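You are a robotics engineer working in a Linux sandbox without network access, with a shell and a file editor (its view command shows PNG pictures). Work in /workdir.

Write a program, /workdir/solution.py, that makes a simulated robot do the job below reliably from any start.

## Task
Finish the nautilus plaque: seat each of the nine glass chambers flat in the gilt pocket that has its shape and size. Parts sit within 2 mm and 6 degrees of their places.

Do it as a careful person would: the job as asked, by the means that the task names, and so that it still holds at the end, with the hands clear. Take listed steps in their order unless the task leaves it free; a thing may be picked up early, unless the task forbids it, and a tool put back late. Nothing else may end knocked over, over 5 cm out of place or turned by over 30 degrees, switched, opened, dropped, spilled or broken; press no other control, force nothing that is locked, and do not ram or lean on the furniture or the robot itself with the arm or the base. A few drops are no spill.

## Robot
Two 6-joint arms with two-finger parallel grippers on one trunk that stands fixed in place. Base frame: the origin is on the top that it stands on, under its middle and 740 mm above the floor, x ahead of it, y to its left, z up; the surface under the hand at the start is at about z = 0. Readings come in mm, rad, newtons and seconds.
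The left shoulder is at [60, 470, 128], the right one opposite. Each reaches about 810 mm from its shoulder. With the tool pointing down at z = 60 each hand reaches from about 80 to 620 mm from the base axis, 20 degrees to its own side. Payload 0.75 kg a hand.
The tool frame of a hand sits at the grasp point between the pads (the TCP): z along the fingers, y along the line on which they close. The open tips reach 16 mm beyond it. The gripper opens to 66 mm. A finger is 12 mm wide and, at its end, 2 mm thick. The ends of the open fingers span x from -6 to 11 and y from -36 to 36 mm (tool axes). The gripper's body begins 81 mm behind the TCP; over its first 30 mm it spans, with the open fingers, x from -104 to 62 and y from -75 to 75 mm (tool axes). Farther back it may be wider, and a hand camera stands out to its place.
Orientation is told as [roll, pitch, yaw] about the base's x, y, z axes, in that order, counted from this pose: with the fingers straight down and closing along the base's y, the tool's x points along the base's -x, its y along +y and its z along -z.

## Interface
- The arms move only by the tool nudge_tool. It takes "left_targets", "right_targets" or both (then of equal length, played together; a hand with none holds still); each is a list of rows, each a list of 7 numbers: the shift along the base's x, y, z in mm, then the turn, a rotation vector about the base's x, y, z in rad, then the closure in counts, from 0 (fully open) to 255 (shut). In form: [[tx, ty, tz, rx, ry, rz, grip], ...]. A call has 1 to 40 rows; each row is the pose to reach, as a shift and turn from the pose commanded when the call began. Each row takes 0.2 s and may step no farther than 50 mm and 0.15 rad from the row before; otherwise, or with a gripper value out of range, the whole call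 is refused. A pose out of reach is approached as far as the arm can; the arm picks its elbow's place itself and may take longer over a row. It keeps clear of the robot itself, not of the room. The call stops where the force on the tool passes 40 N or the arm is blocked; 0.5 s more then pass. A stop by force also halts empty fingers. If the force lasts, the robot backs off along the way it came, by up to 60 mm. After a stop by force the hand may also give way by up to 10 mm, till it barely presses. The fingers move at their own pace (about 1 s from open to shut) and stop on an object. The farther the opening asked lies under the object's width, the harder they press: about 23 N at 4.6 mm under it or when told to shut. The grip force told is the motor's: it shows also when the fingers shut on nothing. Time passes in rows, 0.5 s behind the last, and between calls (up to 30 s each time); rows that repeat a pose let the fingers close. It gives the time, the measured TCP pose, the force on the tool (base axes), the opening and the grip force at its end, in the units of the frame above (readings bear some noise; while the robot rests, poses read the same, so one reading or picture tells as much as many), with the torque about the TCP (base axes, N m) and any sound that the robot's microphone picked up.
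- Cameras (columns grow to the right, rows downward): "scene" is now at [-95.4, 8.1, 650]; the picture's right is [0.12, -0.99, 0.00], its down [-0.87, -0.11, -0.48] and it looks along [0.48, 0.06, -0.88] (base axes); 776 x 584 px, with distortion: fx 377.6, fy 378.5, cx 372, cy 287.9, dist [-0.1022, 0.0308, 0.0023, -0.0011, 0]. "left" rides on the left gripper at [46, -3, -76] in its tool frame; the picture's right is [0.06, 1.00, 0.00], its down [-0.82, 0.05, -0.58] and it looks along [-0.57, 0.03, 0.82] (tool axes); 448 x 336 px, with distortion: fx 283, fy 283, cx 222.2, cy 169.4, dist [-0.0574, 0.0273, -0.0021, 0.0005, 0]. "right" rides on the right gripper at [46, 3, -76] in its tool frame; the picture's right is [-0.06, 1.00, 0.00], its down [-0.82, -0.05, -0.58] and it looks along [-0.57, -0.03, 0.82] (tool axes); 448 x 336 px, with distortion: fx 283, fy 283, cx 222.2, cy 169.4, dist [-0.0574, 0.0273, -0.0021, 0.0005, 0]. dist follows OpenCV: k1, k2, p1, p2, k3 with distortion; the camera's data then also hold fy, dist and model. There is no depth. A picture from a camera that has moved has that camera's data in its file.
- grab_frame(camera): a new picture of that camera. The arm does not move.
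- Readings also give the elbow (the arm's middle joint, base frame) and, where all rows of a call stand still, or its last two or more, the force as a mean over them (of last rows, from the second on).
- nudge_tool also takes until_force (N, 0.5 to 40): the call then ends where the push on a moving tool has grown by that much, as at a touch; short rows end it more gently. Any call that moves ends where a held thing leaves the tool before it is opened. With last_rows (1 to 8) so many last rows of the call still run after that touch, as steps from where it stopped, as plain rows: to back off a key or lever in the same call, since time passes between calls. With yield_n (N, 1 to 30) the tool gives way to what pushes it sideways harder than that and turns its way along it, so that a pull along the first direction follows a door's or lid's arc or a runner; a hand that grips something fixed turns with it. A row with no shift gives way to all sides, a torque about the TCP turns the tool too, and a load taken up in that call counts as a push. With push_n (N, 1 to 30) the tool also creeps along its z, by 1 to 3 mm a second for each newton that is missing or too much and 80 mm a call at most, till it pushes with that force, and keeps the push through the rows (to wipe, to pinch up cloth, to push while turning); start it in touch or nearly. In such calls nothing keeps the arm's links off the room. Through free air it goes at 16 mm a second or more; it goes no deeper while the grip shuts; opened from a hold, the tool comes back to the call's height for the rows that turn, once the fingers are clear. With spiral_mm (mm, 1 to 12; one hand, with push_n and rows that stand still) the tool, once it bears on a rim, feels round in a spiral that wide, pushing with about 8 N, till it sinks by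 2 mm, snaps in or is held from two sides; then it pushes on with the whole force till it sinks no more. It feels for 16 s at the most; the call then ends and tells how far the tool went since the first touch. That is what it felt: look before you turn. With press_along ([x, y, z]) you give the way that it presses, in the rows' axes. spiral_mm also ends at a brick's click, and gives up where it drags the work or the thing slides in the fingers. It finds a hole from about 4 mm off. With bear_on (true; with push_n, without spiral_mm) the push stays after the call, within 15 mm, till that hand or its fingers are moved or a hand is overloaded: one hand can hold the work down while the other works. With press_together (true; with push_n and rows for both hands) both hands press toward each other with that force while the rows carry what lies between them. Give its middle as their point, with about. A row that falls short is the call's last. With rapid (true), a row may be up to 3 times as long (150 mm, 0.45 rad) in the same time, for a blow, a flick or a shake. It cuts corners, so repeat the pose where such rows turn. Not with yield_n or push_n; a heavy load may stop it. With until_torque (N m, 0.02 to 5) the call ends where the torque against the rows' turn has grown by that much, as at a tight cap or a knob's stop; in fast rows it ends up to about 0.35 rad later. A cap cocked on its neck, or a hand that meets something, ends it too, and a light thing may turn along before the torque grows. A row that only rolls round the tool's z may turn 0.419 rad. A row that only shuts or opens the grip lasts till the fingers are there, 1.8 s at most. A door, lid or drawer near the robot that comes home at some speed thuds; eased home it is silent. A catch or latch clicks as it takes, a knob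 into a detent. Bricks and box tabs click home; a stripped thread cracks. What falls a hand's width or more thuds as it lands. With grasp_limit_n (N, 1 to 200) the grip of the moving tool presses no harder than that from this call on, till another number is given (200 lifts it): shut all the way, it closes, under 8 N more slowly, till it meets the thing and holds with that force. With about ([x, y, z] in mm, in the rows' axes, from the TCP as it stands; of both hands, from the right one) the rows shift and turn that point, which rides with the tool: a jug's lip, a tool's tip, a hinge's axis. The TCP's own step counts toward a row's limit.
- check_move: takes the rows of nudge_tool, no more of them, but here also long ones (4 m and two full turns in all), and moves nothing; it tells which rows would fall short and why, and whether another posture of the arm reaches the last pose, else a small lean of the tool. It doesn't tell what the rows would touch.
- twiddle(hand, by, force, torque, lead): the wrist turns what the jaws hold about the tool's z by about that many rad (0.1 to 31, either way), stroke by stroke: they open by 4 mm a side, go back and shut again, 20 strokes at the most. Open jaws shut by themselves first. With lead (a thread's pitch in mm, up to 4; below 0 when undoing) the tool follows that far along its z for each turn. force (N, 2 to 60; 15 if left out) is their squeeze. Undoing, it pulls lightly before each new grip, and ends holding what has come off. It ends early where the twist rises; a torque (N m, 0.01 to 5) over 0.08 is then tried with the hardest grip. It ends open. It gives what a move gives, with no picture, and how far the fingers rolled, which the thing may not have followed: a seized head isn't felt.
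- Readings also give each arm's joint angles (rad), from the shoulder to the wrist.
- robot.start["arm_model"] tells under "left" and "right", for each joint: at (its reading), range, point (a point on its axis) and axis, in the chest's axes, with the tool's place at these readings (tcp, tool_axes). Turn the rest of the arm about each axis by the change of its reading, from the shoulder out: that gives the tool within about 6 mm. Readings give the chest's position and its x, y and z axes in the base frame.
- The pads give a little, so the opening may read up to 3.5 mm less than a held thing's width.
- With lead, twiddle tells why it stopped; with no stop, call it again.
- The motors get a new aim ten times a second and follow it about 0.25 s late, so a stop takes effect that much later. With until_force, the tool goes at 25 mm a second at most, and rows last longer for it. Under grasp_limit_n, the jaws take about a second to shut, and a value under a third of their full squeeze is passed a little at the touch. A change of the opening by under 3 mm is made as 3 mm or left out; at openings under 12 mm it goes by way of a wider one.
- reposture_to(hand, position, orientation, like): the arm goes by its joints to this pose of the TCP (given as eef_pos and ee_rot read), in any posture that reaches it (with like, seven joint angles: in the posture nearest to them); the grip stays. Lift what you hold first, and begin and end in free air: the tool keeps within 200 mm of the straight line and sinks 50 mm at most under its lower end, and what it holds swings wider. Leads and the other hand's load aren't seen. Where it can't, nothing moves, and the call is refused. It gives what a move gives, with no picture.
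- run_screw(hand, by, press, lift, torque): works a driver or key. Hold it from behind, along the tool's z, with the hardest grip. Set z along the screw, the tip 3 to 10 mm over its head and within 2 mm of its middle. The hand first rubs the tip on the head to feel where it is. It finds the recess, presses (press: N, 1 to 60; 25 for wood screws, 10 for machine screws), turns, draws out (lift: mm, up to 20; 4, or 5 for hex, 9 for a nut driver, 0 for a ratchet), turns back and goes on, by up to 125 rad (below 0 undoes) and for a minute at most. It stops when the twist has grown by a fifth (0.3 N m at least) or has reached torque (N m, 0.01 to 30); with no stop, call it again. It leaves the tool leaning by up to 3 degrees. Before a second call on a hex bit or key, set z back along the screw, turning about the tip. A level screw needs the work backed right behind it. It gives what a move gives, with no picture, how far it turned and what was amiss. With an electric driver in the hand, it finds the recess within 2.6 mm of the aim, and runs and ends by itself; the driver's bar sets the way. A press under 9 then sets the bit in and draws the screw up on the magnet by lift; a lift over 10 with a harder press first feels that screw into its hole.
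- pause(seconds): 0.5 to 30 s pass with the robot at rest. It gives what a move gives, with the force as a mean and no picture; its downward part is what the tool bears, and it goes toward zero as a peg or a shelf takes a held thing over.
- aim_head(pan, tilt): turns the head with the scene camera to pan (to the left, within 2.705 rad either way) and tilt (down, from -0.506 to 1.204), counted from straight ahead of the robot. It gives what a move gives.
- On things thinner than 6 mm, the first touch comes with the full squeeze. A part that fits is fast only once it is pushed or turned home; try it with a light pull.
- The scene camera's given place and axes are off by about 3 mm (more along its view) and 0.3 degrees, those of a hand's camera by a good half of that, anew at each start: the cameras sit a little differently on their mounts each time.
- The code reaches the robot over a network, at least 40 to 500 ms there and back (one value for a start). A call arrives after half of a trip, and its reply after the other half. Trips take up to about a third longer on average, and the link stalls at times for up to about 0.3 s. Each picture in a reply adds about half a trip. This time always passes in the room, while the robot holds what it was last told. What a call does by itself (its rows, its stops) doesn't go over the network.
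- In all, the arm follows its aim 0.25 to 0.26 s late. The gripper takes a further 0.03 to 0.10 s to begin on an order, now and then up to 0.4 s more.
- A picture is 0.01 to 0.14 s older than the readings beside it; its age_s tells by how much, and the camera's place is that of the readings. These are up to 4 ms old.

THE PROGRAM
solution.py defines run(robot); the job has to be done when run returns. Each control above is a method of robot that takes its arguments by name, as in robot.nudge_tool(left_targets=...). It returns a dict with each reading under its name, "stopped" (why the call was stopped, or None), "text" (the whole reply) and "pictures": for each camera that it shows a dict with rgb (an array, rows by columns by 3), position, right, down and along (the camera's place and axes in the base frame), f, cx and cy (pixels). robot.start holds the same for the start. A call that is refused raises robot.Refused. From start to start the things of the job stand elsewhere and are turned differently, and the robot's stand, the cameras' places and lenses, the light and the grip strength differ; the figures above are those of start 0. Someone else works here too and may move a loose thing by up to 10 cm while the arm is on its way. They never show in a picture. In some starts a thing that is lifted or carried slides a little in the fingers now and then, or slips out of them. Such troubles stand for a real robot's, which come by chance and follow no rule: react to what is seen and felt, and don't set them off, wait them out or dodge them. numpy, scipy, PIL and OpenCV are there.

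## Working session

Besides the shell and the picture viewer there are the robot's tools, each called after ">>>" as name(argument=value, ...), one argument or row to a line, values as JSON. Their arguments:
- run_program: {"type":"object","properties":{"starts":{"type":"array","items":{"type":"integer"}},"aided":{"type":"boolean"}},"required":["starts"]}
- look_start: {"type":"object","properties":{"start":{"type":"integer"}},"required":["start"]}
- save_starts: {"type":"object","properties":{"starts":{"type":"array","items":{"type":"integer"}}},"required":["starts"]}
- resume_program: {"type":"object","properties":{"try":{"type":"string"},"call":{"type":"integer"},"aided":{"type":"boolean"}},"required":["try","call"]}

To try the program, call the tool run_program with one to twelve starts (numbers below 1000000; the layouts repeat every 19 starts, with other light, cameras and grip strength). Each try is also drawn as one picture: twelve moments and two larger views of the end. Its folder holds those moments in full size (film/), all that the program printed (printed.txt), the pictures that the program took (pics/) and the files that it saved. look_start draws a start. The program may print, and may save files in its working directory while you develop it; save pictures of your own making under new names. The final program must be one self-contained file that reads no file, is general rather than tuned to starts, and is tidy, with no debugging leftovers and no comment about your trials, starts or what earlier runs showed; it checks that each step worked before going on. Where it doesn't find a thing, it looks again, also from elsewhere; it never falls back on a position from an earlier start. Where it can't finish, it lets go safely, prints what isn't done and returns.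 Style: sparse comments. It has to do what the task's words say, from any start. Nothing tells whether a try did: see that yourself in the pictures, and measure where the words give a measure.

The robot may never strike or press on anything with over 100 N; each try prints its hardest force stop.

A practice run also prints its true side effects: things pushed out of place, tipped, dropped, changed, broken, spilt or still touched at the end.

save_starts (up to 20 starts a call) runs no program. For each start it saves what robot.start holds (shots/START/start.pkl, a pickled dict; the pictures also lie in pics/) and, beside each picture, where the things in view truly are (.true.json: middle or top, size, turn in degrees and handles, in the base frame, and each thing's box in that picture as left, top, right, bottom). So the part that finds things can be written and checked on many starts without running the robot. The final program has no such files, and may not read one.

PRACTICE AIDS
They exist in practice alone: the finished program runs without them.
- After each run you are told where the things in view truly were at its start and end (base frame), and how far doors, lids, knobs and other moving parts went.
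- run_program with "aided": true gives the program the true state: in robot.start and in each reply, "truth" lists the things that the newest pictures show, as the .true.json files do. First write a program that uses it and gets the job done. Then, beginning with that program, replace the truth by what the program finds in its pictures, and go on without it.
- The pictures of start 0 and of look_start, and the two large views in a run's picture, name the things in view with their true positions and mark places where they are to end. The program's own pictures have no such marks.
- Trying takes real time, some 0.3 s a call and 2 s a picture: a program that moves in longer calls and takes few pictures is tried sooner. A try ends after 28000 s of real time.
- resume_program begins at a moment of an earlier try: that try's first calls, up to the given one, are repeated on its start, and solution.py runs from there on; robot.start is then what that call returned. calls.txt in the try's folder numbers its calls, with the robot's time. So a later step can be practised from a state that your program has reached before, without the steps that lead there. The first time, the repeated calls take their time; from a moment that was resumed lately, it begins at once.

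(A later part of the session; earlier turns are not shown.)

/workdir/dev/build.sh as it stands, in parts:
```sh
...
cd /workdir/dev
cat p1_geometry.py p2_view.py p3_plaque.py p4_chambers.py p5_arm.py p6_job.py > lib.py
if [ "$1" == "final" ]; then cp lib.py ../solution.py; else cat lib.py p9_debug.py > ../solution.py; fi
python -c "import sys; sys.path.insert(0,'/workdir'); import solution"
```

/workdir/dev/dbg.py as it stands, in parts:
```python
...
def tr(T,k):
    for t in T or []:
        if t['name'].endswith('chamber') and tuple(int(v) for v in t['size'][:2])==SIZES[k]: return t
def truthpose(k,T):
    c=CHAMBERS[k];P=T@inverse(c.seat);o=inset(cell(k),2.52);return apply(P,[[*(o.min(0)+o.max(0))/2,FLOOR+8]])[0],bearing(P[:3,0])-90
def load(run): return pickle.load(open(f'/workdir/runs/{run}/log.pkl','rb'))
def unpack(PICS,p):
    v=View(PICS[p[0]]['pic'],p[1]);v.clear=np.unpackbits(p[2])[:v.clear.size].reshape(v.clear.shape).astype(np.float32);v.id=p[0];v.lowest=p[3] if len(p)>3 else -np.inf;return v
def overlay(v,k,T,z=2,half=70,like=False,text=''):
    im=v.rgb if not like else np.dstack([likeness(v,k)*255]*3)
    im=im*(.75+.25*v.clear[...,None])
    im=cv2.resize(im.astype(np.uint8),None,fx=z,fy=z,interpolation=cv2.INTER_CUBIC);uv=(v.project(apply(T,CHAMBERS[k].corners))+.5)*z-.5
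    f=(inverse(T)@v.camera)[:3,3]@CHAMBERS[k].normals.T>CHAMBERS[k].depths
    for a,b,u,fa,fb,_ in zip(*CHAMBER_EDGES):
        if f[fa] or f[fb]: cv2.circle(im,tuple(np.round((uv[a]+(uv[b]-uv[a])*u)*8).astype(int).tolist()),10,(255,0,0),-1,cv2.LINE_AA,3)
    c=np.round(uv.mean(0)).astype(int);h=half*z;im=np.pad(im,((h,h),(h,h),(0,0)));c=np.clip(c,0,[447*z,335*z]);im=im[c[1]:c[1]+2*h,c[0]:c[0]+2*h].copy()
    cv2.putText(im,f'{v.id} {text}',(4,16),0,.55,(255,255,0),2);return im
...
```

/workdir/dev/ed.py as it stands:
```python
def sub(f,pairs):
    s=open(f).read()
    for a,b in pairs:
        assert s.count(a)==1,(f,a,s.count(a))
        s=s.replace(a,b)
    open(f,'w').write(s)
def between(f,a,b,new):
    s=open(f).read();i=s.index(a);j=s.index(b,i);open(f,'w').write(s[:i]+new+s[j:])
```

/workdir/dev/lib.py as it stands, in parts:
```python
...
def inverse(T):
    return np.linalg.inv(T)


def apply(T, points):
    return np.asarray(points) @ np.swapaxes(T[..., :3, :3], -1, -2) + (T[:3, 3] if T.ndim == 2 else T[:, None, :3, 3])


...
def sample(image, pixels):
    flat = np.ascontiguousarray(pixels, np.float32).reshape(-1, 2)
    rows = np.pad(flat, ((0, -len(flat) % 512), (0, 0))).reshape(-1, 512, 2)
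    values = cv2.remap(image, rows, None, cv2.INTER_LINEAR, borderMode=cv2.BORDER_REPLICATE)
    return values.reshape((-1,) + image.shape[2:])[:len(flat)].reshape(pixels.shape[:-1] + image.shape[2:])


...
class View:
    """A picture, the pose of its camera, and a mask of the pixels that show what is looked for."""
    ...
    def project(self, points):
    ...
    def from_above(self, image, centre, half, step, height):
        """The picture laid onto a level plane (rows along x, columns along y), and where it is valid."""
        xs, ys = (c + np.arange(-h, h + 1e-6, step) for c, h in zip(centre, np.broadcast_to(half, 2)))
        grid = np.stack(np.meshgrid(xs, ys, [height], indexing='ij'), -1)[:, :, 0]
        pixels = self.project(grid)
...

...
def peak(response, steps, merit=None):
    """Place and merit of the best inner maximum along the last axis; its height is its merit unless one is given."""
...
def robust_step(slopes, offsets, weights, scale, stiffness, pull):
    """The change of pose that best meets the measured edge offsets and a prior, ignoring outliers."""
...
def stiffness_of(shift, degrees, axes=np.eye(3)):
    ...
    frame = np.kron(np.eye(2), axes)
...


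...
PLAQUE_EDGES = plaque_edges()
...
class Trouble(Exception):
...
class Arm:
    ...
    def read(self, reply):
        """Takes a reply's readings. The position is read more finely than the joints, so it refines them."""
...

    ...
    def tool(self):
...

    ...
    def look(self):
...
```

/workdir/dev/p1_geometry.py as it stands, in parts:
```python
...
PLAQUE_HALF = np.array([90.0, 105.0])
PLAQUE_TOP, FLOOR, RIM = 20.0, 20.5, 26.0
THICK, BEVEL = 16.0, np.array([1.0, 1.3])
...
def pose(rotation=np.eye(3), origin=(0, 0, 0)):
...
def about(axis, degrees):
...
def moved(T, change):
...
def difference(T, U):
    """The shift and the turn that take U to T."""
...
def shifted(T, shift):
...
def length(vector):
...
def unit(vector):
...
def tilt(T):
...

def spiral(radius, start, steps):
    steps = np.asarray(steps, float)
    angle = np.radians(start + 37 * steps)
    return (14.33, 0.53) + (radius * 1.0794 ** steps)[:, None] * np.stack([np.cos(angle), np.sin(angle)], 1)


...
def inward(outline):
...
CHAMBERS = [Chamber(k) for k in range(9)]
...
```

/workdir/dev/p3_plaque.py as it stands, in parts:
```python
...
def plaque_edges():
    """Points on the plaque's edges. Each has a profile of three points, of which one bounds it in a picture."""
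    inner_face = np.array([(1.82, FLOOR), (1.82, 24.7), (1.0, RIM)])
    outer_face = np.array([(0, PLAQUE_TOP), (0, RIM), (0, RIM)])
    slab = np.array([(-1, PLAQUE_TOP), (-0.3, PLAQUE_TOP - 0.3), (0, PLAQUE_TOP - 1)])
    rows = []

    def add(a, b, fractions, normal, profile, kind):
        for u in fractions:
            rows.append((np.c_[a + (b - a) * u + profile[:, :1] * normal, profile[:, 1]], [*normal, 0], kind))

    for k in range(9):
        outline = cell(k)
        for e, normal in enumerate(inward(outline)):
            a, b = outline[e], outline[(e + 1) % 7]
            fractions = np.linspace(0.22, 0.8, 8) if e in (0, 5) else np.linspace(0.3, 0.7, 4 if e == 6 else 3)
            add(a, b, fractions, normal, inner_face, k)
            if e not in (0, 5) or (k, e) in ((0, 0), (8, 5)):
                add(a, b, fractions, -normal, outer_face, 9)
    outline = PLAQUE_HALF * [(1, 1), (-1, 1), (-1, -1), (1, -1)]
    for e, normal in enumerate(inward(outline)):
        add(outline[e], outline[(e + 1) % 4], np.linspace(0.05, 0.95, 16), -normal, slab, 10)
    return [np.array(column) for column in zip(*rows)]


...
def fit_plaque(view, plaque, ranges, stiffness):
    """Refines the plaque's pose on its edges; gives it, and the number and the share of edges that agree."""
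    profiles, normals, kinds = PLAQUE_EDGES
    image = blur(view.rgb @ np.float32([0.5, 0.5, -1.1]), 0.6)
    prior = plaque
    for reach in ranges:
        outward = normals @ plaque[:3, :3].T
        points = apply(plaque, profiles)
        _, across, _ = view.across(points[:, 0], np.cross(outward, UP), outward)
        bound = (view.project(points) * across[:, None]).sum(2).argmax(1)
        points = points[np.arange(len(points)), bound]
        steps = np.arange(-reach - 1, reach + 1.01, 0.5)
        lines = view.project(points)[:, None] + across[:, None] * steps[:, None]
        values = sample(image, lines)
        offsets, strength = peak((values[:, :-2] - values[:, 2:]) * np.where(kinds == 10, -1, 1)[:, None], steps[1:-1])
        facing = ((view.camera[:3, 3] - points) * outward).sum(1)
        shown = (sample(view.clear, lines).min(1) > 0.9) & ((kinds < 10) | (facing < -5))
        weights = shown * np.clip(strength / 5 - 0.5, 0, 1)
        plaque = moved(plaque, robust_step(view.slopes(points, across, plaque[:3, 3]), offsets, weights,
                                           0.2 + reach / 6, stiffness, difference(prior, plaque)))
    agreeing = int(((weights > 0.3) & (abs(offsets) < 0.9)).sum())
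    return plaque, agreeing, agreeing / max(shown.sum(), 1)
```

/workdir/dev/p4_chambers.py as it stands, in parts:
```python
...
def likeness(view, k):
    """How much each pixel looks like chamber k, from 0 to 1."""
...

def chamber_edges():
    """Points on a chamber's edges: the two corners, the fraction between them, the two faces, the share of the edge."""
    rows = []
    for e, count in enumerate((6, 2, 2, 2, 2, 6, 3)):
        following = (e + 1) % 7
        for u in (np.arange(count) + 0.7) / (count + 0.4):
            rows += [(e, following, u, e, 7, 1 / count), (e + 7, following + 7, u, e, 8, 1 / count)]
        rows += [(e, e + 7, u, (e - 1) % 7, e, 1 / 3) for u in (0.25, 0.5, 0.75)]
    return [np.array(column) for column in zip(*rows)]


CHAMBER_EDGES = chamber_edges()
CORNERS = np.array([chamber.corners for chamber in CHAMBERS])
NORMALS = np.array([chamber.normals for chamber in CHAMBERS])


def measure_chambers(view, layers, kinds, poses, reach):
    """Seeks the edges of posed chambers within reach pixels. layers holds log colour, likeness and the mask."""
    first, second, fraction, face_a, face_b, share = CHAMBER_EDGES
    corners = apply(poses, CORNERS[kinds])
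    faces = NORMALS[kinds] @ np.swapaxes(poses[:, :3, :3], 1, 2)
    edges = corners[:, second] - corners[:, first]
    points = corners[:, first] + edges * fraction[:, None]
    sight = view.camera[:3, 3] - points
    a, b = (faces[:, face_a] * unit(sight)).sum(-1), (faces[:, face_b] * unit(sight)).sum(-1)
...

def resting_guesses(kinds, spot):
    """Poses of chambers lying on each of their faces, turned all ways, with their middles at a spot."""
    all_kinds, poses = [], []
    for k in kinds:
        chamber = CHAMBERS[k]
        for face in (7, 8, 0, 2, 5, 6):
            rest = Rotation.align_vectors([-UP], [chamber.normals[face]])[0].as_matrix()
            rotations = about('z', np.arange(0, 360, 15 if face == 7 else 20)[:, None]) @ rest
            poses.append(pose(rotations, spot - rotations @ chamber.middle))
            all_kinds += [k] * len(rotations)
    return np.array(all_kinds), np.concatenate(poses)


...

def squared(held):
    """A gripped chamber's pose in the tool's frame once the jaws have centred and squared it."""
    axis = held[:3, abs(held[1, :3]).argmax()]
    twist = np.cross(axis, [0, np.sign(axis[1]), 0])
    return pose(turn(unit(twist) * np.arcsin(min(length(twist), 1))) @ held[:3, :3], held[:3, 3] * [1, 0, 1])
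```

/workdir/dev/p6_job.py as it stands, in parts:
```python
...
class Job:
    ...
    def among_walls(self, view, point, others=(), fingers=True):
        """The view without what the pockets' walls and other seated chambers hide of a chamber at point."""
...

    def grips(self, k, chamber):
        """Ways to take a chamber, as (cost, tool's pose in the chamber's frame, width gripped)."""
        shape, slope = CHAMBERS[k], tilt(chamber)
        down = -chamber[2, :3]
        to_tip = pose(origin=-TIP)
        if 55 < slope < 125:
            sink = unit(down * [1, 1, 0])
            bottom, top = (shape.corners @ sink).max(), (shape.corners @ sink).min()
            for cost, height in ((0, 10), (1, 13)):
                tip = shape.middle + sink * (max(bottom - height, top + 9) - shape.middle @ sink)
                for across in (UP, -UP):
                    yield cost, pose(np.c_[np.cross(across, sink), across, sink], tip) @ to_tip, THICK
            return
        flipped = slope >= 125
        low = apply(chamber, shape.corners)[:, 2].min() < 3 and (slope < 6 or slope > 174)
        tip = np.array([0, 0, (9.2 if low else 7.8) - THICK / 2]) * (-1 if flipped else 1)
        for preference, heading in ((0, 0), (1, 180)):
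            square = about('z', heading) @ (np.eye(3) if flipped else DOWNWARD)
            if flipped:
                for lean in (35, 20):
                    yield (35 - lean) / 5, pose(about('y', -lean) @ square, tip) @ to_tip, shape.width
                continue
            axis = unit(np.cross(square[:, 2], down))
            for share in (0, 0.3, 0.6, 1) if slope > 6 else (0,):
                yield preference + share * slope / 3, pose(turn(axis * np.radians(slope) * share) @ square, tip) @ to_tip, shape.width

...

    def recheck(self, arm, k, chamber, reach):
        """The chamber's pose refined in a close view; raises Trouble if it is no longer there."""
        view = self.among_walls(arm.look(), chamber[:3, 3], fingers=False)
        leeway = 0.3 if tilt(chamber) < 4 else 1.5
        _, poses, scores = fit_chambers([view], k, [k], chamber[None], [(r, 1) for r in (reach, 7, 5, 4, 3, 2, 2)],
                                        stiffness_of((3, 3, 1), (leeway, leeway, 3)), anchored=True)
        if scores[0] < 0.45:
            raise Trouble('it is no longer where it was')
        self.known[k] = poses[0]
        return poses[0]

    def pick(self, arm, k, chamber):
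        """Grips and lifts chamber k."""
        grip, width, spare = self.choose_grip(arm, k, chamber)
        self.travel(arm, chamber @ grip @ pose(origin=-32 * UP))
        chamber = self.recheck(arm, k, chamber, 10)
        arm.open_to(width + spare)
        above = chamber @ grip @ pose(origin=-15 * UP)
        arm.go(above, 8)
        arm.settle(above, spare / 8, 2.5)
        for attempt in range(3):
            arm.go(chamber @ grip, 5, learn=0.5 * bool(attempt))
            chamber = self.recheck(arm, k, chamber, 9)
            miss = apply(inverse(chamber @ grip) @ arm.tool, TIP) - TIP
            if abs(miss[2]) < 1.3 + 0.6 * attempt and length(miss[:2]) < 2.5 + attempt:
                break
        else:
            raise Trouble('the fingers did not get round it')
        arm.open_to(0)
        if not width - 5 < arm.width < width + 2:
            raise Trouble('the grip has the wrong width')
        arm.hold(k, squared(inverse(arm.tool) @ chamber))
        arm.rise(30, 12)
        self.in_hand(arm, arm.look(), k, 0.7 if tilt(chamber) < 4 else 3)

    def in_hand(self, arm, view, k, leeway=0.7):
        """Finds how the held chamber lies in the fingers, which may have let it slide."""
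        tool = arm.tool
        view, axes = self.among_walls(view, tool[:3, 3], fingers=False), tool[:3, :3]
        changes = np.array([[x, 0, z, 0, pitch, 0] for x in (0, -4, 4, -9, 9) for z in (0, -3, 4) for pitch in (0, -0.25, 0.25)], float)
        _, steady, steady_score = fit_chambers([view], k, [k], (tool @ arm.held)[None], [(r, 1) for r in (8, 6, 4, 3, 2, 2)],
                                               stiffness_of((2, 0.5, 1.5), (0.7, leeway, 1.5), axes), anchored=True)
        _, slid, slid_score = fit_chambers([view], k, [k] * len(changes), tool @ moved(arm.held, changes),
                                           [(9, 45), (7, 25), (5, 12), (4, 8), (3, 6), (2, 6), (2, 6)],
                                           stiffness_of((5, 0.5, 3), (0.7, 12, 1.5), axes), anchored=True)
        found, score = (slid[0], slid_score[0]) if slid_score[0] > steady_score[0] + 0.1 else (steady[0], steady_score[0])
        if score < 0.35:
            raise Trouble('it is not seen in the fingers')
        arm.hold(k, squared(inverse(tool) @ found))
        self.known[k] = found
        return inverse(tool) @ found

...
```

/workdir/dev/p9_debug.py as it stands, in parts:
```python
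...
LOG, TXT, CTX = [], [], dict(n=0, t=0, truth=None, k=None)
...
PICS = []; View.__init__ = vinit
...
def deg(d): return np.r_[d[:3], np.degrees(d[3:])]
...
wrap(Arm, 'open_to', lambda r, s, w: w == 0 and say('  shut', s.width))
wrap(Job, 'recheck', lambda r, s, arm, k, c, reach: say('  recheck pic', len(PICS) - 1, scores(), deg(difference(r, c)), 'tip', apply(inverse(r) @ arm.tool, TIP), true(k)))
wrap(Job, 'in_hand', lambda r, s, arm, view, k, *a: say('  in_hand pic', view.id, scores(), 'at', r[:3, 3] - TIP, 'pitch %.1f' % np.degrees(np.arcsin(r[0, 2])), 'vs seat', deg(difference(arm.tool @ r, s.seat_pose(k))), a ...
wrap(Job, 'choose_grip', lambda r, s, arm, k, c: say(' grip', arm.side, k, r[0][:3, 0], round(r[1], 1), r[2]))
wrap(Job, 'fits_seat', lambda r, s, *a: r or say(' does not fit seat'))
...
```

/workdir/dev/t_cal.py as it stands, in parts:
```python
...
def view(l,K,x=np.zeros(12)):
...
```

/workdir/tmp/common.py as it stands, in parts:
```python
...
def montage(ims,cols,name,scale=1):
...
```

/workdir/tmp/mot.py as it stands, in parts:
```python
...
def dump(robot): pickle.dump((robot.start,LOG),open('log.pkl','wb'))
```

```bash
cd /workdir/runs; awk '/done with 7/{f=1} f' 015_start21/trace.txt | grep -v "survey\|PICK\|shut" | cut -c1-200 | sed -n '8,62p'
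```

```text
[578 936s]    line True 15 0.25 [0.49 0.01 1.21 0.04 0.04 0.21] [1.3, -0.6, 4.6]
[579 936s]   recheck pic 109 [0.86] [-0.59 -0.44  0.96  0.1  -0.08  0.21] tip [-1.2   0.28 32.05] T [329, 275, 16] 19.0 0
[581 940s]    line True 8 0.25 [ 0.78 -0.25  0.25 -0.11  0.15  0.18] [1.3, -1.4, 5.2]
[581 940s]    settled [ 0.78 -0.25  0.25 -0.11  0.15  0.18]
[582 942s]    line True 5 0.0 [ 0.44 -0.22  0.36 -0.07  0.22  0.17] [1.3, -0.8, 5.0]
[583 942s]   recheck pic 110 [0.88] [-0.28 -0.05 -0.06  0.1  -0.02 -0.01] tip [-0.41  0.56  0.23] T [329, 275, 16] 19.0 0
[585 946s]    line True 12 0.25 [-0.95 -0.11 -1.32  0.2   0.27 -0.18] [0.1, 0.0, -7.2]
[586 946s]   in_hand pic 111 [0.82, 0.82] at [ 0.5   0.44 -0.21] pitch 0.2 vs seat [114.37 301.96  14.39   0.95  -0.79 109.24] 47.5 T [328, 274, 45] 19.0 0
[589 948s]    line True 20 0.25 [-0.36  0.73 -0.96  0.01 -0.01  0.07] [0.6, 0.3, -7.8]
[590 955s]    line True 30 0.25 [ 0.06  0.66 -0.43  0.24  0.13  0.24] [-4.7, 15.3, -3.8]
[591 955s]   in_hand pic 112 [0.68, 0.69] at [ 0.52  0.36 -0.33] pitch -0.3 vs seat [ 0.34  0.84 31.21  0.7   0.15  0.26] 47.5 T [199, -45, 59] -90.0 1
[591 955s]    plaque pic 112 16 1.0 [ 0.55  0.7   0.66 -0.02  0.01 -0.11]
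[592 958s]    line True 30 0.25 [ 0.16 -0.13 -1.18  0.16 -0.12 -0.26] [5.1, -12.3, -0.6]
[593 958s]    plaque pic 113 37 1.0 [-0.28  0.65 -0.18 -0.11  0.03 -0.21]
[593 958s] REFIND_PLAQUE 
[596 961s]    line True 30 0.25 [-1.14  1.15 -0.54  0.04 -0.06  0.18] [-4.1, 16.4, -3.9]
[597 961s]   in_hand pic 114 [0.68, 0.67] at [ 0.52  0.38 -0.3 ] pitch -0.3 vs seat [-1.12  1.16 30.98  0.08  0.06  0.12] 47.5 T [197, -44, 59] -90.0 0
[597 961s]    plaque pic 114 20 0.95 [ 0.86 -0.55  0.16 -0.04  0.03  0.12]
[598 964s]    line True 30 0.25 [ 0.04 -0.36 -0.81  0.04  0.14 -0.31] [5.0, -13.9, -0.6]
[599 964s]    plaque pic 115 38 1.0 [ 0.23 -0.01 -0.11 -0.26  0.18  0.04]
[599 964s] REFIND_PLAQUE 
[602 967s]    line True 30 0.25 [-0.24  0.17 -0.11  0.07 -0.18  0.21] [-4.1, 15.5, -3.1]
[603 967s]   in_hand pic 116 [0.69, 0.69] at [ 0.5   0.36 -0.29] pitch -0.4 vs seat [-0.22  0.16 31.38  0.1  -0.13  0.2 ] 47.5 T [198, -45, 60] -90.0 1
[603 967s]    plaque pic 116 16 1.0 [ 0.82  0.13  0.59 -0.01  0.03  0.01]
[604 970s]    line True 30 0.25 [-0.06  0.44  0.02  0.11 -0.14 -0.15] [5.8, -14.1, 0.2]
[605 970s]    plaque pic 117 32 1.0 [ 0.11  0.07 -0.13 -0.17  0.1  -0.01]
[605 970s] REFIND_PLAQUE 
[608 973s]    line True 30 0.25 [-0.14  0.58  0.04  0.07  0.14  0.12] [-3.9, 14.3, -1.8]
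[609 973s]   in_hand pic 118 [0.68, 0.69] at [ 0.55  0.37 -0.32] pitch -0.3 vs seat [-0.2   0.64 31.58  0.02  0.01  0.09] 47.5 T [198, -45, 60] -90.0 0
[609 973s]    plaque pic 118 16 1.0 [ 0.77  0.11  0.55 -0.   -0.02  0.04]
[610 976s]    line True 30 0.25 [-0.07 -0.51 -0.68 -0.08 -0.11 -0.06] [6.0, -14.6, -1.1]
[611 976s]    plaque pic 119 36 1.0 [-0.11 -0.14 -0.17 -0.26  0.1   0.07]
[611 976s] REFIND_PLAQUE 
[611 976s] INSERT False
[617 982s]    line True 30 0.25 [ 0.81 -0.36  0.75 -0.04  0.17  0.18] [2.7, -10.8, -1.1]
[618 984s]    line True 15 0.25 [ 0.49 -0.94  1.16 -0.35 -0.1   0.24] [1.1, -1.9, 3.3]
[618 984s]    settled [ 0.49 -0.94  1.16 -0.35 -0.1   0.24]
[619 986s]    line True 4 0 [ 0.03 -0.45  1.05 -0.36 -0.12 -0.25] [0.5, -1.4, 3.4]
[621 991s]    line True 6 0.25 [ 0.52 -0.28  0.23 -0.1  -0.04  0.27] [1.1, -0.2, -7.3]
[621 991s] SET_DOWN 
[622 993s]    line True 10 0.25 [ 0.26  0.09  0.75 -0.04 -0.1  -0.07] [0.9, -0.7, -5.9]
[625 998s]    line True 40 0.25 [ 0.65  0.73  0.29  0.21 -0.07 -0.01] [2.2, -8.6, -1.1]
[628 1004s]    line True 40 0.25 [-0.29 -0.85  0.79 -0.33  0.02 -0.06] [-0.6, 8.3, -1.4]
[629 1004s]  identify pics [121, 122] [8] [0.74, 0.71] (8, array([101.01, 147.87,   7.6 ]), 0.0, 'low', -0.4)
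[631 1004s]  grip left 8 [ 1. -0.  0.] 48.4 12
[632 1009s]    line True 40 0.25 [ 0.84 -0.04  0.41 -0.04  0.02  0.21] [-2.8, 8.6, 0.1]
[633 1010s]    line True 15 0.25 [-0.39 -0.35 -0.01 -0.07  0.01 -0.35] [0.4, -1.1, 4.9]
[634 1010s]   recheck pic 123 [0.81] [ 0.38  0.08  0.89 -0.12  0.04  0.38] tip [-0.44  0.82 32.29] T [103, 130, 8] -102.0 0
[636 1014s]    line True 8 0.25 [ 0.28 -0.04  0.1  -0.04  0.01 -0.35] [0.9, -2.4, 3.8]
[636 1014s]    settled [ 0.28 -0.04  0.1  -0.04  0.01 -0.35]
[637 1016s]    line True 5 0.0 [ 0.29 -0.38  0.32 -0.17  0.02 -0.08] [1.4, -2.2, 4.9]
[638 1016s]   recheck pic 124 [0.69] [ 0.14  0.02 -0.8  -0.13 -0.06  0.14] tip [-0.47 -0.11  2.3 ] T [103, 130, 8] -102.0 0
[640 1020s]    line True 12 0.25 [ 0.06  0.43 -0.99  0.08 -0.22  0.17] [1.5, -0.5, -7.8]
[641 1020s]   in_hand pic 125 [0.74, 0.74] at [-0.02  0.43  1.49] pitch 0.2 vs seat [-92.73 173.94   8.33  -0.3   -0.58 -11.89] 47.5 T [104, 130, 37] -103.0 0
[644 1022s]    line True 20 0.25 [-0.43  0.7  -0.88  0.21  0.13 -0.33] [-0.8, -0.2, -7.7]
```

```bash
cd /workdir/dev; cat > ovp.py <<'EOF'
from dbg import *
run=sys.argv[1];ids=[int(a) for a in sys.argv[2].split(',')];PICS,LOG=load(run);ims=[]
for i in ids:
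    L=[l for l in LOG if l['kind']=='plaque' and l['views'][0][0]==i];l=L[-1];v=unpack(PICS,l['views'][0])
    im=(v.rgb*(.6+.4*v.clear[...,None])).astype(np.uint8).copy()
    for p in v.project(apply(l['pose'],PLAQUE_EDGES[0][:,2])): cv2.circle(im,tuple(np.round(p*8).astype(int).tolist()),8,(255,0,0),-1,cv2.LINE_AA,3)
    cv2.putText(im,f"{i} {l['count']} {l['score']:.2f}",(4,16),0,.55,(255,255,0),2);ims.append(im)
montage(ims,3,'m1.png')
EOF
grep "plaque pic" ../runs/015_start21/trace.txt | awk '{printf "%s:%s ",$5,$6}' | cut -c1-1200; python ovp.py 015_start21 112,113,103,104,216,217
```

```text
1:424 2:396 3:407 4:348 5:437 6:411 7:401 8:386 14:110 15:84 16:66 17:247 18:263 24:133 25:109 26:108 27:191 28:285 36:80 37:62 38:56 39:190 40:146 46:83 47:63 48:60 49:85 50:67 51:59 52:114 53:135 75:61 76:68 77:73 78:50 79:65 80:56 81:55 82:68 83:61 84:125 85:130 91:59 92:51 93:46 94:143 95:84 102:40 103:40 104:31 105:83 106:90 112:16 113:37 114:20 115:38 116:16 117:32 118:16 119:36 126:20 127:36 128:24 129:38 130:21 131:37 132:15 133:34 140:19 141:35 142:17 143:37 144:17 145:37 146:20 147:36 154:23 155:38 156:18 157:37 158:16 159:38 160:17 161:34 168:20 169:38 170:21 171:33 172:20 173:37 174:16 175:37 182:15 183:35 184:23 185:37 186:21 187:33 188:18 189:37 197:17 198:36 199:16 200:37 201:16 202:36 203:14 204:39 211:26 212:19 213:15 214:23 215:42 216:19 217:41 218:25 219:43 220:43 221:58 222:73 223:49 224:45 225:40 242:36 243:57 244:77 245:53 246:45 247:43 
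```

View /workdir/dev/m1.png

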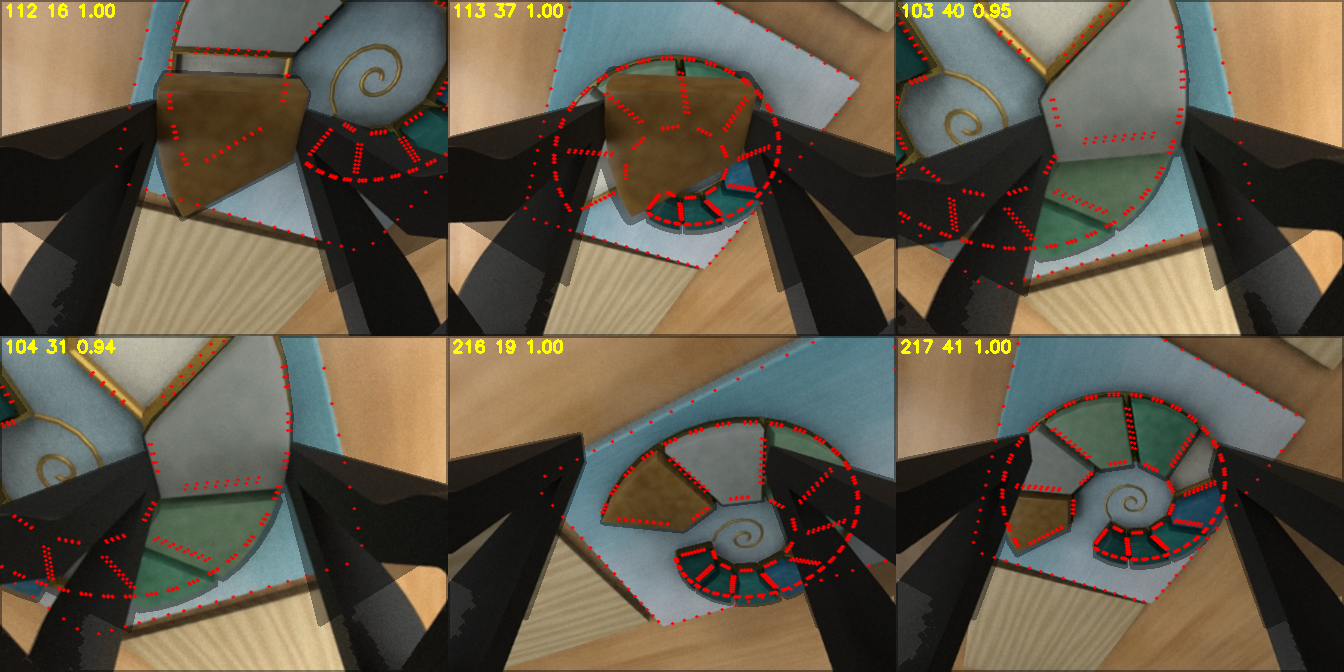

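```bash
cd /workdir/dev; cat > t_curl.py <<'EOF'
from dbg import *
acc=[];V=[]
for run in ('015_start19','015_start21'):
    PICS,LOG=load(run)
    for l in LOG:
        if l['kind']=='plaque' and l['count']>140:
            v=unpack(PICS,l['views'][0]);v.camera=inverse(l['pose'])@v.camera;V.append(v)
pickle.dump(V,open('curl.pkl','wb'))
ims=[]
for z in (20.0,20.8,21.6):
    t=c=0
    for v in V:
        im,ok,g=v.from_above(v.rgb,(14,0),25,.1,z);t=t+im*ok[...,None];c=c+ok
    ims.append((t/np.maximum(c,1)[...,None]).astype(np.uint8))
print(len(V));montage(ims,3,'m1.png')
EOF
python t_curl.py
```

```text
32
```

View /workdir/dev/m1.png

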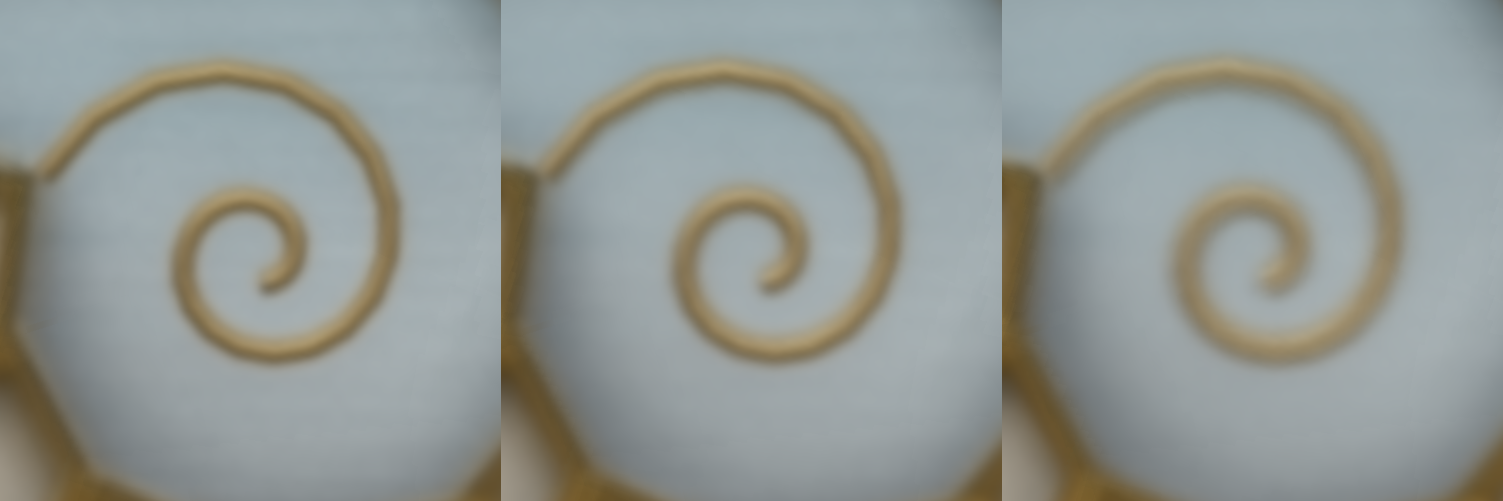

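```bash
cd /workdir/dev; cat > t_curl2.py <<'EOF'
from dbg import *
V=pickle.load(open('curl.pkl','rb'))
for z in (20.0,20.2,20.4,20.6):
    t=c=0
    for v in V:
        im,ok,g=v.from_above(v.rgb@np.float32([.5,.5,-1.1]),(14.33,.53),25,.1,z);t=t+im*ok;c=c+ok
    im=(t/np.maximum(c,1)).astype(np.float32)
    P=[]
    for a in np.arange(-130,-690,-5.):
        r0=22.5*np.exp(np.radians(a+110)*.19);rs=r0+np.arange(-2.5,2.5,.05);d=np.array([np.cos(np.radians(a)),np.sin(np.radians(a))])
        p=(rs[:,None]*d+25)/.1;val=sample(im,p[:,::-1]);w=np.maximum(val-(val.max()+val.min())/2,0)
        P.append((a,(w*rs).sum()/w.sum(),(w>0).sum()*.05,val.max()-val.min()))
    P=np.array(P);co=np.polyfit(P[:,0],np.log(P[:,1]),1);res=P[:,1]-np.exp(np.polyval(co,P[:,0]))
    print(z,co,np.exp(np.polyval(co,-109.94)),'per 37deg',np.exp(co[0]*37),'res',res.std(),abs(res).max(),'w',P[:,2].mean(),P[:,3].mean())
    if z==20.2: print(np.c_[P[::8],res[::8]])
EOF
python t_curl2.py
```

```text
20.0 [0.   3.49] 22.556357739477384 per 37deg 1.1344019289809122 res 0.05188575625450155 0.17579040446884164 w 2.476785714285714 62.42807929856436
20.2 [0.   3.49] 22.554381183455178 per 37deg 1.13446971330465 res 0.0606758570500217 0.17166011780199852 w 2.4941964285714286 62.14897789273943
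[[-130.     21.07    2.45   64.09    0.  ]
 [-170.     18.44    2.45   67.75    0.06]
 [-210.     16.12    2.4    63.76    0.09]
 [-250.     14.05    2.4    58.96    0.06]
 [-290.     12.21    2.5    60.92   -0.  ]
 [-330.     10.62    2.55   62.29   -0.03]
 [-370.      9.26    2.45   60.39   -0.03]
 [-410.      8.07    2.45   59.03   -0.03]
 [-450.      7.09    2.5    57.81    0.02]
 [-490.      6.25    2.5    63.41    0.08]
 [-530.      5.47    2.55   64.98    0.09]
 [-570.      4.78    2.5    63.94    0.08]
 [-610.      4.11    2.5    61.64    0.01]
 [-650.      3.49    2.6    61.7    -0.08]]
20.4 [0.   3.49] 22.556196314550057 per 37deg 1.1345873231066173 res 0.07213349134284783 0.16735819109860728 w 2.512946428571429 61.4161593573434
20.6 [0.   3.49] 22.561546525644584 per 37deg 1.1347532679172725 res 0.08545574131159746 0.16314298326112464 w 2.541517857142857 60.23806735447475
```

```bash
cd /workdir/dev; python - <<'EOF'
from ed import *
sub('p1_geometry.py',[('def spiral(radius, start, steps):','def spiral(radius, start, steps, growth=1.0794):'),('(radius * 1.0794 ** steps)','(radius * growth ** steps)')])
sub('p3_plaque.py',[('''    outline = PLAQUE_HALF *''','''    curl = spiral(22.56, -109.94, np.linspace(-13.4, -0.5, 27), 1.1344)
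    for a, b, normal in zip(curl, curl[1:], inward(curl)):
        for side in (1, -1):
            add(a, b, [0.5], side * normal, wire, 9)
    outline = PLAQUE_HALF *'''),
('''    rows = []

    def add''','''    wire = np.array([(1.15, PLAQUE_TOP), (1.0, PLAQUE_TOP + 0.5), (0.75, PLAQUE_TOP + 0.85)])
    rows = []

    def add'''),
('''        offsets, strength = peak((values[:, :-2] - values[:, 2:]) * np.where(kinds == 10, -1, 1)[:, None], steps[1:-1])
''','''        clear = sample(view.clear, lines) > 0.9
        clear = clear[:, :-2] & clear[:, 2:]
        offsets, strength = peak((values[:, :-2] - values[:, 2:]) * np.where(kinds == 10, -1, 1)[:, None] * clear, steps[1:-1])
'''),
("shown = (sample(view.clear, lines).min(1) > 0.9) &","shown = clear[:, abs(steps[1:-1]) <= reach / 2].all(1) &"),
])
between('p4_chambers.py','def chamber_edges','CHAMBER_EDGES =','''def chamber_edges():
    """Points on a chamber's edges: two corners, the fraction between them, two faces, the share of the edge,
    and the point across the side face."""
    rows = []
    for e, count in enumerate((6, 2, 2, 2, 2, 6, 3)):
        following = (e + 1) % 7
        for u in (np.arange(count) + 0.7) / (count + 0.4):
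            rows += [(e, following, u, e, 7, 1 / count, len(rows) + 1), (e + 7, following + 7, u, e, 8, 1 / count, len(rows))]
        for u in (0.25, 0.5, 0.75):
            rows.append((e, e + 7, u, (e - 1) % 7, e, 1 / 3, len(rows)))
    return [np.array(column) for column in zip(*rows)]


''')
between('p4_chambers.py','def measure_chambers','def resting_guesses','''def measure_chambers(view, like, kinds, poses, reach):
    """Seeks the edges of posed chambers within reach pixels; like tells which pixels have their colour."""
    first, second, fraction, face_a, face_b, share, twin = CHAMBER_EDGES
    corners = apply(poses, CORNERS[kinds])
    faces = NORMALS[kinds] @ np.swapaxes(poses[:, :3, :3], 1, 2)
    edges = corners[:, second] - corners[:, first]
    points = corners[:, first] + edges * fraction[:, None]
    sight = view.camera[:3, 3] - points
    a, b = (faces[:, face_a] * unit(sight)).sum(-1), (faces[:, face_b] * unit(sight)).sum(-1)
    breadth = np.minimum(a, b) * THICK * view.focal[0] / length(sight)
    sharp = (faces[:, face_a] * faces[:, face_b]).sum(-1) < 0.9
    rim, crease = a * b < 0, sharp & (breadth > np.where((face_b > 6) & (a < b), 3, max(reach, 3)))
    shoulder = (rim * np.sign((a + b) * b))[..., None]
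    points -= (BEVEL[face_b % 2] / 2 * (face_b > 6))[:, None] * ((1 - shoulder) * faces[:, face_a] + (1 + shoulder) * faces[:, face_b])
    pixels, across, scale = view.across(points, unit(edges), faces[:, face_a] + faces[:, face_b])
    across *= np.where(crease, np.sign((across * across[:, twin]).sum(-1)), 1)[..., None]

    step = max(0.5, reach / 7)
    gap = 2 if step < 0.8 else 1
    steps = step * np.arange(-int(reach / step) - 1 - 2 * gap, int(reach / step) + 2 + 2 * gap)
    used = (rim | crease) & (points[..., 2] > view.lowest)
    lines = pixels[used][:, None] + across[used][:, None] * steps[:, None]
    colour, like, clear = (sample(layer, lines) for layer in (view.smooth, like, view.clear))
    inside, outside = like[:, :-4 * gap], like[:, 4 * gap:]
    fitting = np.maximum(inside - outside, np.where(rim[used][:, None], 0.25 * inside, 0.6 * np.maximum(inside, outside)))
    clear = np.minimum(clear[:, gap:-3 * gap], clear[:, 3 * gap:-gap])
    contrast, response = np.zeros((2,) + used.shape + clear.shape[1:], np.float32)
    contrast[used] = length((colour[:, 3 * gap:-gap] - colour[:, gap:-3 * gap]) / (colour.mean(1, keepdims=True) + 12))
    response[used] = contrast[used] / (contrast[used] + 0.12) * (0.15 + 0.85 * fitting) * clear

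    # The two edges of a narrow side face are sought together, lest one be taken for the other.
    narrow = crease & used & used[:, twin] & (breadth < reach + 1)
    narrow |= narrow[:, twin]
    for layer in (contrast, response):
        layer[narrow] = (layer[narrow] + layer[:, twin][narrow]) / 2
    offsets, strength, span = np.zeros((3,) + used.shape)
    offsets[used], strength[used] = peak(contrast[used], steps[2 * gap:-2 * gap], response[used])
    span[used] = clear[:, clear.shape[1] // 2] > 0.9
    return view.slopes(points, across, poses[:, None, :3, 3]), offsets, strength, span * scale * length(edges) * share, crease


CREASE = [0.7, 0.3]
def fit_chambers(views, colour, kinds, poses, schedule, stiffness, anchored=False):
    """Refines many guesses at once. schedule lists (reach in pixels, guesses kept). Gives kinds, poses, scores, best first."""
    kinds, priors = np.asarray(kinds), poses
    likes = [likeness(view, colour) for view in views]
    for reach, keep in schedule:
        measured = [measure_chambers(view, like, kinds, poses, reach) for view, like in zip(views, likes)]
        slopes, offsets, strength, span, crease = (np.concatenate(column, 1) for column in zip(*measured))
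        span, strength = span * np.where(crease, CREASE[0], 1), np.minimum(strength / 0.4, 1)
        pull = difference(priors, poses) if anchored else np.zeros((len(poses), 6))
        change = robust_step(slopes, offsets, strength ** 2 * span / 12, 0.25 + reach / 6, stiffness, pull)
        miss = offsets - (slopes @ change[..., None])[..., 0]
        agreement = strength * np.exp(-0.5 * (miss / (0.5 + reach / 8)) ** 2)
        scores = ((agreement - CREASE[1] * crease) * span).sum(1) / ((span * ~crease).sum(1) + 20)
        order = np.argsort(-scores)[:keep]
        kinds, poses, priors, scores = kinds[order], moved(poses, change)[order], priors[order], scores[order]
    return kinds, poses, scores


''')
s=open('p4_chambers.py').read()
s=s.replace('''def squared(held):''','''def fit_lying(view, k, chamber):
    """The pose and score of a chamber in a close view, given a guess that is good to a few mm."""
    leeway = 0.3 if tilt(chamber) < 4 else 1.5
    _, poses, scores = fit_chambers([view], k, [k], chamber[None], [(r, 1) for r in (10, 7, 5, 4, 3, 2, 2)],
                                    stiffness_of((3, 3, 1), (leeway, leeway, 3)), anchored=True)
    return poses[0], scores[0]


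def fit_held(view, k, tool, held, leeway):
    """The pose and score of a held chamber, which may have slid or turned between the pads."""
    axes = tool[:3, :3]
    _, steady, steady_score = fit_chambers([view], k, [k], (tool @ held)[None], [(r, 1) for r in (8, 6, 4, 3, 2, 2)],
                                           stiffness_of((2, 0.5, 1.5), (0.7, leeway, 1.5), axes), anchored=True)
    changes = np.array([[x, 0, z, 0, pitch, 0] for x in (0, -4, 4, -9, 9) for z in (0, -3, 4) for pitch in (0, -0.25, 0.25)], float)
    _, slid, slid_score = fit_chambers([view], k, [k] * len(changes), tool @ moved(held, changes),
                                       [(9, 45), (7, 25), (5, 12), (4, 8), (3, 6), (2, 6), (2, 6)],
                                       stiffness_of((5, 0.5, 3), (0.7, 12, 1.5), axes), anchored=True)
    return (slid[0], slid_score[0]) if slid_score[0] > steady_score[0] + 0.1 else (steady[0], steady_score[0])


def squared(held):''')
open('p4_chambers.py','w').write(s)
between('p6_job.py','    def recheck(self','    def pick(self','''    def recheck(self, arm, k, chamber):
        """The chamber's pose refined in a close view; raises Trouble if it is no longer there."""
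        chamber, score = fit_lying(self.among_walls(arm.look(), chamber[:3, 3], fingers=False), k, chamber)
        if score < 0.45:
            raise Trouble('it is no longer where it was')
        self.known[k] = chamber
        return chamber

''')
between('p6_job.py','        view, axes = self.among_walls','        if score < 0.35','''        found, score = fit_held(self.among_walls(view, tool[:3, 3], fingers=False), k, tool, arm.held, leeway)
''')
sub('p6_job.py',[('chamber, 10)','chamber)'),('chamber, 9)','chamber)')])
sub('p9_debug.py',[('lambda r, s, arm, k, c, reach:','lambda r, s, arm, k, c:')])
sub('dbg.py',[('for a,b,u,fa,fb,_ in','for a,b,u,fa,fb,*_ in')])
EOF
cat > mkset.py <<'EOF'
# collects views with truth into small files
from dbg import *
import glob,os
for run in sys.argv[1:]:
    PICS,LOG=load(run);H=[];I=[];S=[];seen=set();off=[]
    for l in LOG:
        if l['kind']=='identify_call' and l['result'] and (t:=tr(PICS[l['views'][-1][0]]['truth'],l['result'][0])): off.append(truthpose(*l['result'])[0]-t['centre'])
    off=np.median(off,0)*[1,1,0]
    for l in LOG:
        kind={'fit_held':'in_hand','fit_lying':'recheck'}.get(l['kind'],l['kind'])
        if kind in ('in_hand','recheck') and l['views'][0][0] not in seen:
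            p=l['views'][0];seen.add(p[0]);P=PICS[p[0]];t=tr(P['truth'],l['k'])
            if t: H.append(dict(run=run,id=p[0],kind=kind,pic=P['pic'],cam=p[1],tool=P['tool'],k=l['k'],t=t,prior=l['prior'],width=P['width'],off=off,lowest=p[3] if len(p)>3 else -np.inf))
        if kind=='identify_call':
            T=PICS[l['views'][-1][0]]['truth'];c=[(length(np.array(t['centre'][:2])-l['spot'][:2]),k,t) for k in range(9) if (t:=tr(T,k))]
            c=min(c,key=lambda x:x[0]) if c else (99,None,None)
            I.append(dict(run=run,views=[(PICS[p[0]]['pic'],p) for p in l['views']],kinds=l['kinds'],colour=l.get('colour',l['kinds'][0]),spot=l['spot'],k=c[1] if c[0]<25 else None,t=c[2],off=off))
        if kind=='fit_seated' and not l['many']>1:
            S.append(dict(run=run,views=[(PICS[p[0]]['pic'],p) for p in l['views']],k=l['k'],seat=l['prior'],t=tr(PICS[l['views'][-1][0]]['truth'],l['k']),off=off))
    def thin(L,key):
        c={};o=[]
        for h in L:
            q=key(h);c[q]=c.get(q,0)+1
            if c[q]<=2: o.append(h)
        return o
    H=thin(H,lambda h:(h['k'],h['kind'],tuple(np.array(h['t']['centre'])//3)));I=thin(I,lambda h:(h['k'],len(h['views']),h['t'] and tuple(h['t']['centre'])))
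    os.makedirs('sets',exist_ok=True);pickle.dump((H,I,S),open(f'sets/{run}.pkl','wb'));print(run,len(H),len(I),len(S),off)
EOF
cat > t_hand.py <<'EOF'
from dbg import *
import glob,lib
def flat_truth(h):
    k,t=h['k'],h['t'];T=pose(about('z',t['yaw']+90))@CHAMBERS[k].seat;return shifted(T,t['centre']+h['off']-truthpose(k,T)[0])
def test(files='sets/*.pkl',show=True):
    rng=np.random.default_rng(0);ims=[];E={'in_hand':[],'recheck':[]}
    for f in sorted(glob.glob(files)):
      for h in pickle.load(open(f,'rb'))[0]:
        if h['t']['tilt']>1: continue
        k=h['k'];v=View(h['pic'],h['cam']);v.id=h['id'];v.lowest=h['lowest'];tool=h['tool'];T=flat_truth(h)
        if length(T[:3,3]-h['prior'][:3,3])>12: continue
        if h['kind']=='in_hand':
            held=squared(inverse(tool)@T);P,s=lib.fit_held(v,k,tool,moved(held,np.r_[rng.normal()*1.2,0,rng.normal()*.7,0,0,0]),.7)
        else: P,s=lib.fit_lying(v,k,moved(T,np.r_[rng.normal(size=3)*.8,0,0,rng.normal()*.01]))
        e=deg(difference(inverse(tool)@P,inverse(tool)@T));E[h['kind']].append(np.r_[e,s])
        if show and (abs(e[:3]).max()>2.3 or abs(e[3:]).max()>3.5 or s<.55):
            print(h['run'],h['id'],h['kind'],k,e,'%.2f'%s);ims.append(overlay(v,k,P,2,95,text='%s %.2f'%(h['run'][:3],s)))
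    for n,e in E.items(): e=np.array(e);print(n,len(e),'mean',e.mean(0),'sd',e.std(0),'minscore %.2f'%e[:,6].min())
    if ims: montage(ims[:12],4,'m1.png')
if __name__=='__main__': test(*sys.argv[1:2])
EOF
./build.sh; python mkset.py 013_start19 015_start19 015_start21; time python t_hand.py
```

```text
013_start19 135 79 4 [-3.19 -1.1  -0.  ]
015_start19 76 27 14 [-3.06 -0.9  -0.  ]
015_start21 71 15 24 [-5.51  5.31 -0.  ]
013_start19 13 in_hand 0 [-0.09  0.48  0.33 -5.75  0.24 -2.25] 0.81
015_start19 75 recheck 5 [-2.64  1.53  5.46  0.01 -0.11  0.3 ] 0.59
015_start19 156 in_hand 8 [ 0.05 -0.72  0.93  0.01  4.3  -0.58] 0.90
015_start21 21 recheck 1 [ 1.81  0.82 -0.86  0.   -0.    0.45] 0.35
015_start21 22 recheck 1 [ 1.02 -4.11  0.3  -0.01 -0.07 -0.49] 0.67
015_start21 23 in_hand 1 [ 1.47 -4.35 -0.15 -0.34 -0.37 -1.03] 0.55
015_start21 24 in_hand 1 [ 2.69  0.86  1.61  0.11 -0.2   0.04] 0.70
015_start21 25 in_hand 1 [ 2.71  1.   -0.3  -0.36  0.41 -0.29] 0.77
015_start21 26 in_hand 1 [ 3.15  0.92 -0.39 -0.14 -0.1   0.  ] 0.71
015_start21 36 in_hand 2 [ 2.19  2.51  0.28 -0.06 -0.37  0.45] 0.80
015_start21 38 in_hand 2 [2.34 1.79 0.61 0.08 0.36 0.81] 0.76
015_start21 43 recheck 3 [-1.37  3.72  0.06 -0.05 -0.08 -0.14] 1.00
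015_start21 44 recheck 3 [-1.7   3.63  0.15 -0.06 -0.07 -0.27] 0.97
015_start21 45 in_hand 3 [-1.23  3.22  0.38 -0.18 -0.5   0.26] 0.94
015_start21 46 in_hand 3 [ 0.27  2.52  0.91  0.33  0.   -0.17] 0.83
015_start21 47 in_hand 3 [ 1.27  2.33 -0.62 -0.47  0.27 -0.24] 0.77
015_start21 48 in_hand 3 [ 0.96  2.8   0.4  -0.74  0.27 -0.33] 0.81
015_start21 49 in_hand 3 [ 1.38  2.63  0.06 -0.29  0.16  0.08] 0.78
015_start21 50 in_hand 3 [ 0.84  2.47 -0.37 -0.36  0.21 -0.42] 0.78
015_start21 51 in_hand 3 [ 0.78  2.87  0.42 -0.4   0.28  0.28] 0.72
015_start21 93 in_hand 6 [-0.85 -0.16 -0.53  0.04 -5.7   0.29] 0.86
015_start21 104 in_hand 7 [-0.36 -2.53  0.74 -0.92 -0.07 -0.26] 1.03
015_start21 112 in_hand 8 [-0.46  2.89 -0.63 -0.08  0.65 -0.25] 0.75
015_start21 114 in_hand 8 [-0.28  3.07 -0.52  0.04  0.1   0.09] 0.73
015_start21 116 in_hand 8 [-0.39  3.22  0.15 -0.16  0.09 -0.06] 0.75
015_start21 118 in_hand 8 [ 0.11  3.53 -0.07  0.07  0.06  0.04] 0.76
015_start21 126 in_hand 8 [-0.41  3.19 -0.34 -0.04  0.28  0.36] 0.71
015_start21 130 in_hand 8 [-0.11  3.6  -0.15 -0.15 -0.1  -0.13] 0.74
015_start21 144 in_hand 8 [-0.06  3.06 -0.81 -0.12  0.29  0.02] 0.73
015_start21 146 in_hand 8 [ 0.04  3.66 -0.49 -0.09  0.07  0.23] 0.73
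015_start21 156 in_hand 8 [-0.44  3.37 -0.57  0.01  0.2   0.09] 0.71
015_start21 158 in_hand 8 [-0.2   3.22 -0.28  0.09  0.2   0.04] 0.65
015_start21 174 in_hand 8 [-0.02  3.12 -0.81 -0.15 -0.04  0.17] 0.73
015_start21 212 in_hand 8 [-0.73  2.4   0.04  0.19  0.24 -0.26] 0.81
015_start21 213 in_hand 8 [ 0.11  2.48 -0.52 -0.1   0.67 -0.48] 0.77
in_hand 124 mean [ 0.35  0.59  0.28 -0.04  0.12  0.04  0.82] sd [0.83 1.34 0.56 0.69 0.83 0.45 0.08] minscore 0.55
recheck 97 mean [ 0.35  0.19  0.42 -0.   -0.02  0.05  0.89] sd [0.72 0.86 0.76 0.04 0.06 0.38 0.11] minscore 0.35
real	0m11.816s
user	0m11.176s
sys	0m0.828s
```

```bash
cd /workdir/dev; python - <<'EOF'
from ed import *
between('mkset.py',"    for l in LOG:\n        if l['kind']=='identify_call' and l['result']","    for l in LOG:\n        kind=",'''    D={'left':[],'right':[]}
    for l in LOG:
        if 'k' in l and l['score']>.65 and (t:=tr((P:=PICS[l['views'][-1][0]])['truth'],l['k'])) and length((d:=truthpose(l['k'],l['pose'])[0]-t['centre'])[:2])<15: D[P['side']].append(np.r_[t['centre'][:2],d[:2]])
    model=lambda x,p:x[:2]+x[2]*1e-3*(p[...,::-1]-[0,250])*[-1,1]
    X={s:least_squares(lambda x:np.r_[(model(x,np.array(d)[:,:2])-np.array(d)[:,2:]).ravel(),x[2]/30],np.zeros(3),loss='soft_l1').x if d else np.zeros(3) for s,d in D.items()}
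    OFF=lambda P,t:np.r_[model(X[P['side']],np.array(t['centre'][:2])),0] if t else np.zeros(3);off=X
''')
sub('mkset.py',[("width=P['width'],off=off","width=P['width'],off=OFF(P,t)"),("t=c[2],off=off","t=c[2],off=OFF(PICS[l['views'][-1][0]],c[2])"),(",l['k']),off=off))",",l['k'])))")])
EOF
python mkset.py 013_start19 015_start19 015_start21; time python t_hand.py
```

```text
013_start19 135 79 4 {'left': array([-2.9 , -1.2 ,  2.81]), 'right': array([-3.73, -1.11, -1.06])}
015_start19 76 27 14 {'left': array([-3.08, -0.88, -1.37]), 'right': array([-3.3, -1. , -0.8])}
015_start21 71 15 24 {'left': array([-2.98,  6.2 ,  8.58]), 'right': array([-3.2 ,  5.64,  6.99])}
013_start19 13 in_hand 0 [ 0.15  0.71  0.35 -5.75  0.25 -2.25] 0.81
015_start19 75 recheck 5 [-2.24  1.21  5.46  0.01 -0.11  0.3 ] 0.60
015_start19 156 in_hand 8 [ 0.32 -0.69  0.93  0.04  4.33 -0.59] 0.90
015_start21 93 in_hand 6 [ 1.31  0.57 -0.58  0.01 -5.72  0.25] 0.86
in_hand 124 mean [ 0.35  0.07  0.3  -0.05  0.07  0.05  0.82] sd [0.44 0.41 0.59 0.69 0.78 0.45 0.09] minscore 0.56
recheck 97 mean [ 0.18 -0.01  0.43 -0.   -0.02  0.04  0.89] sd [0.57 0.42 0.75 0.04 0.06 0.39 0.1 ] minscore 0.57
real	0m10.964s
user	0m10.732s
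sys	0m0.424s
```

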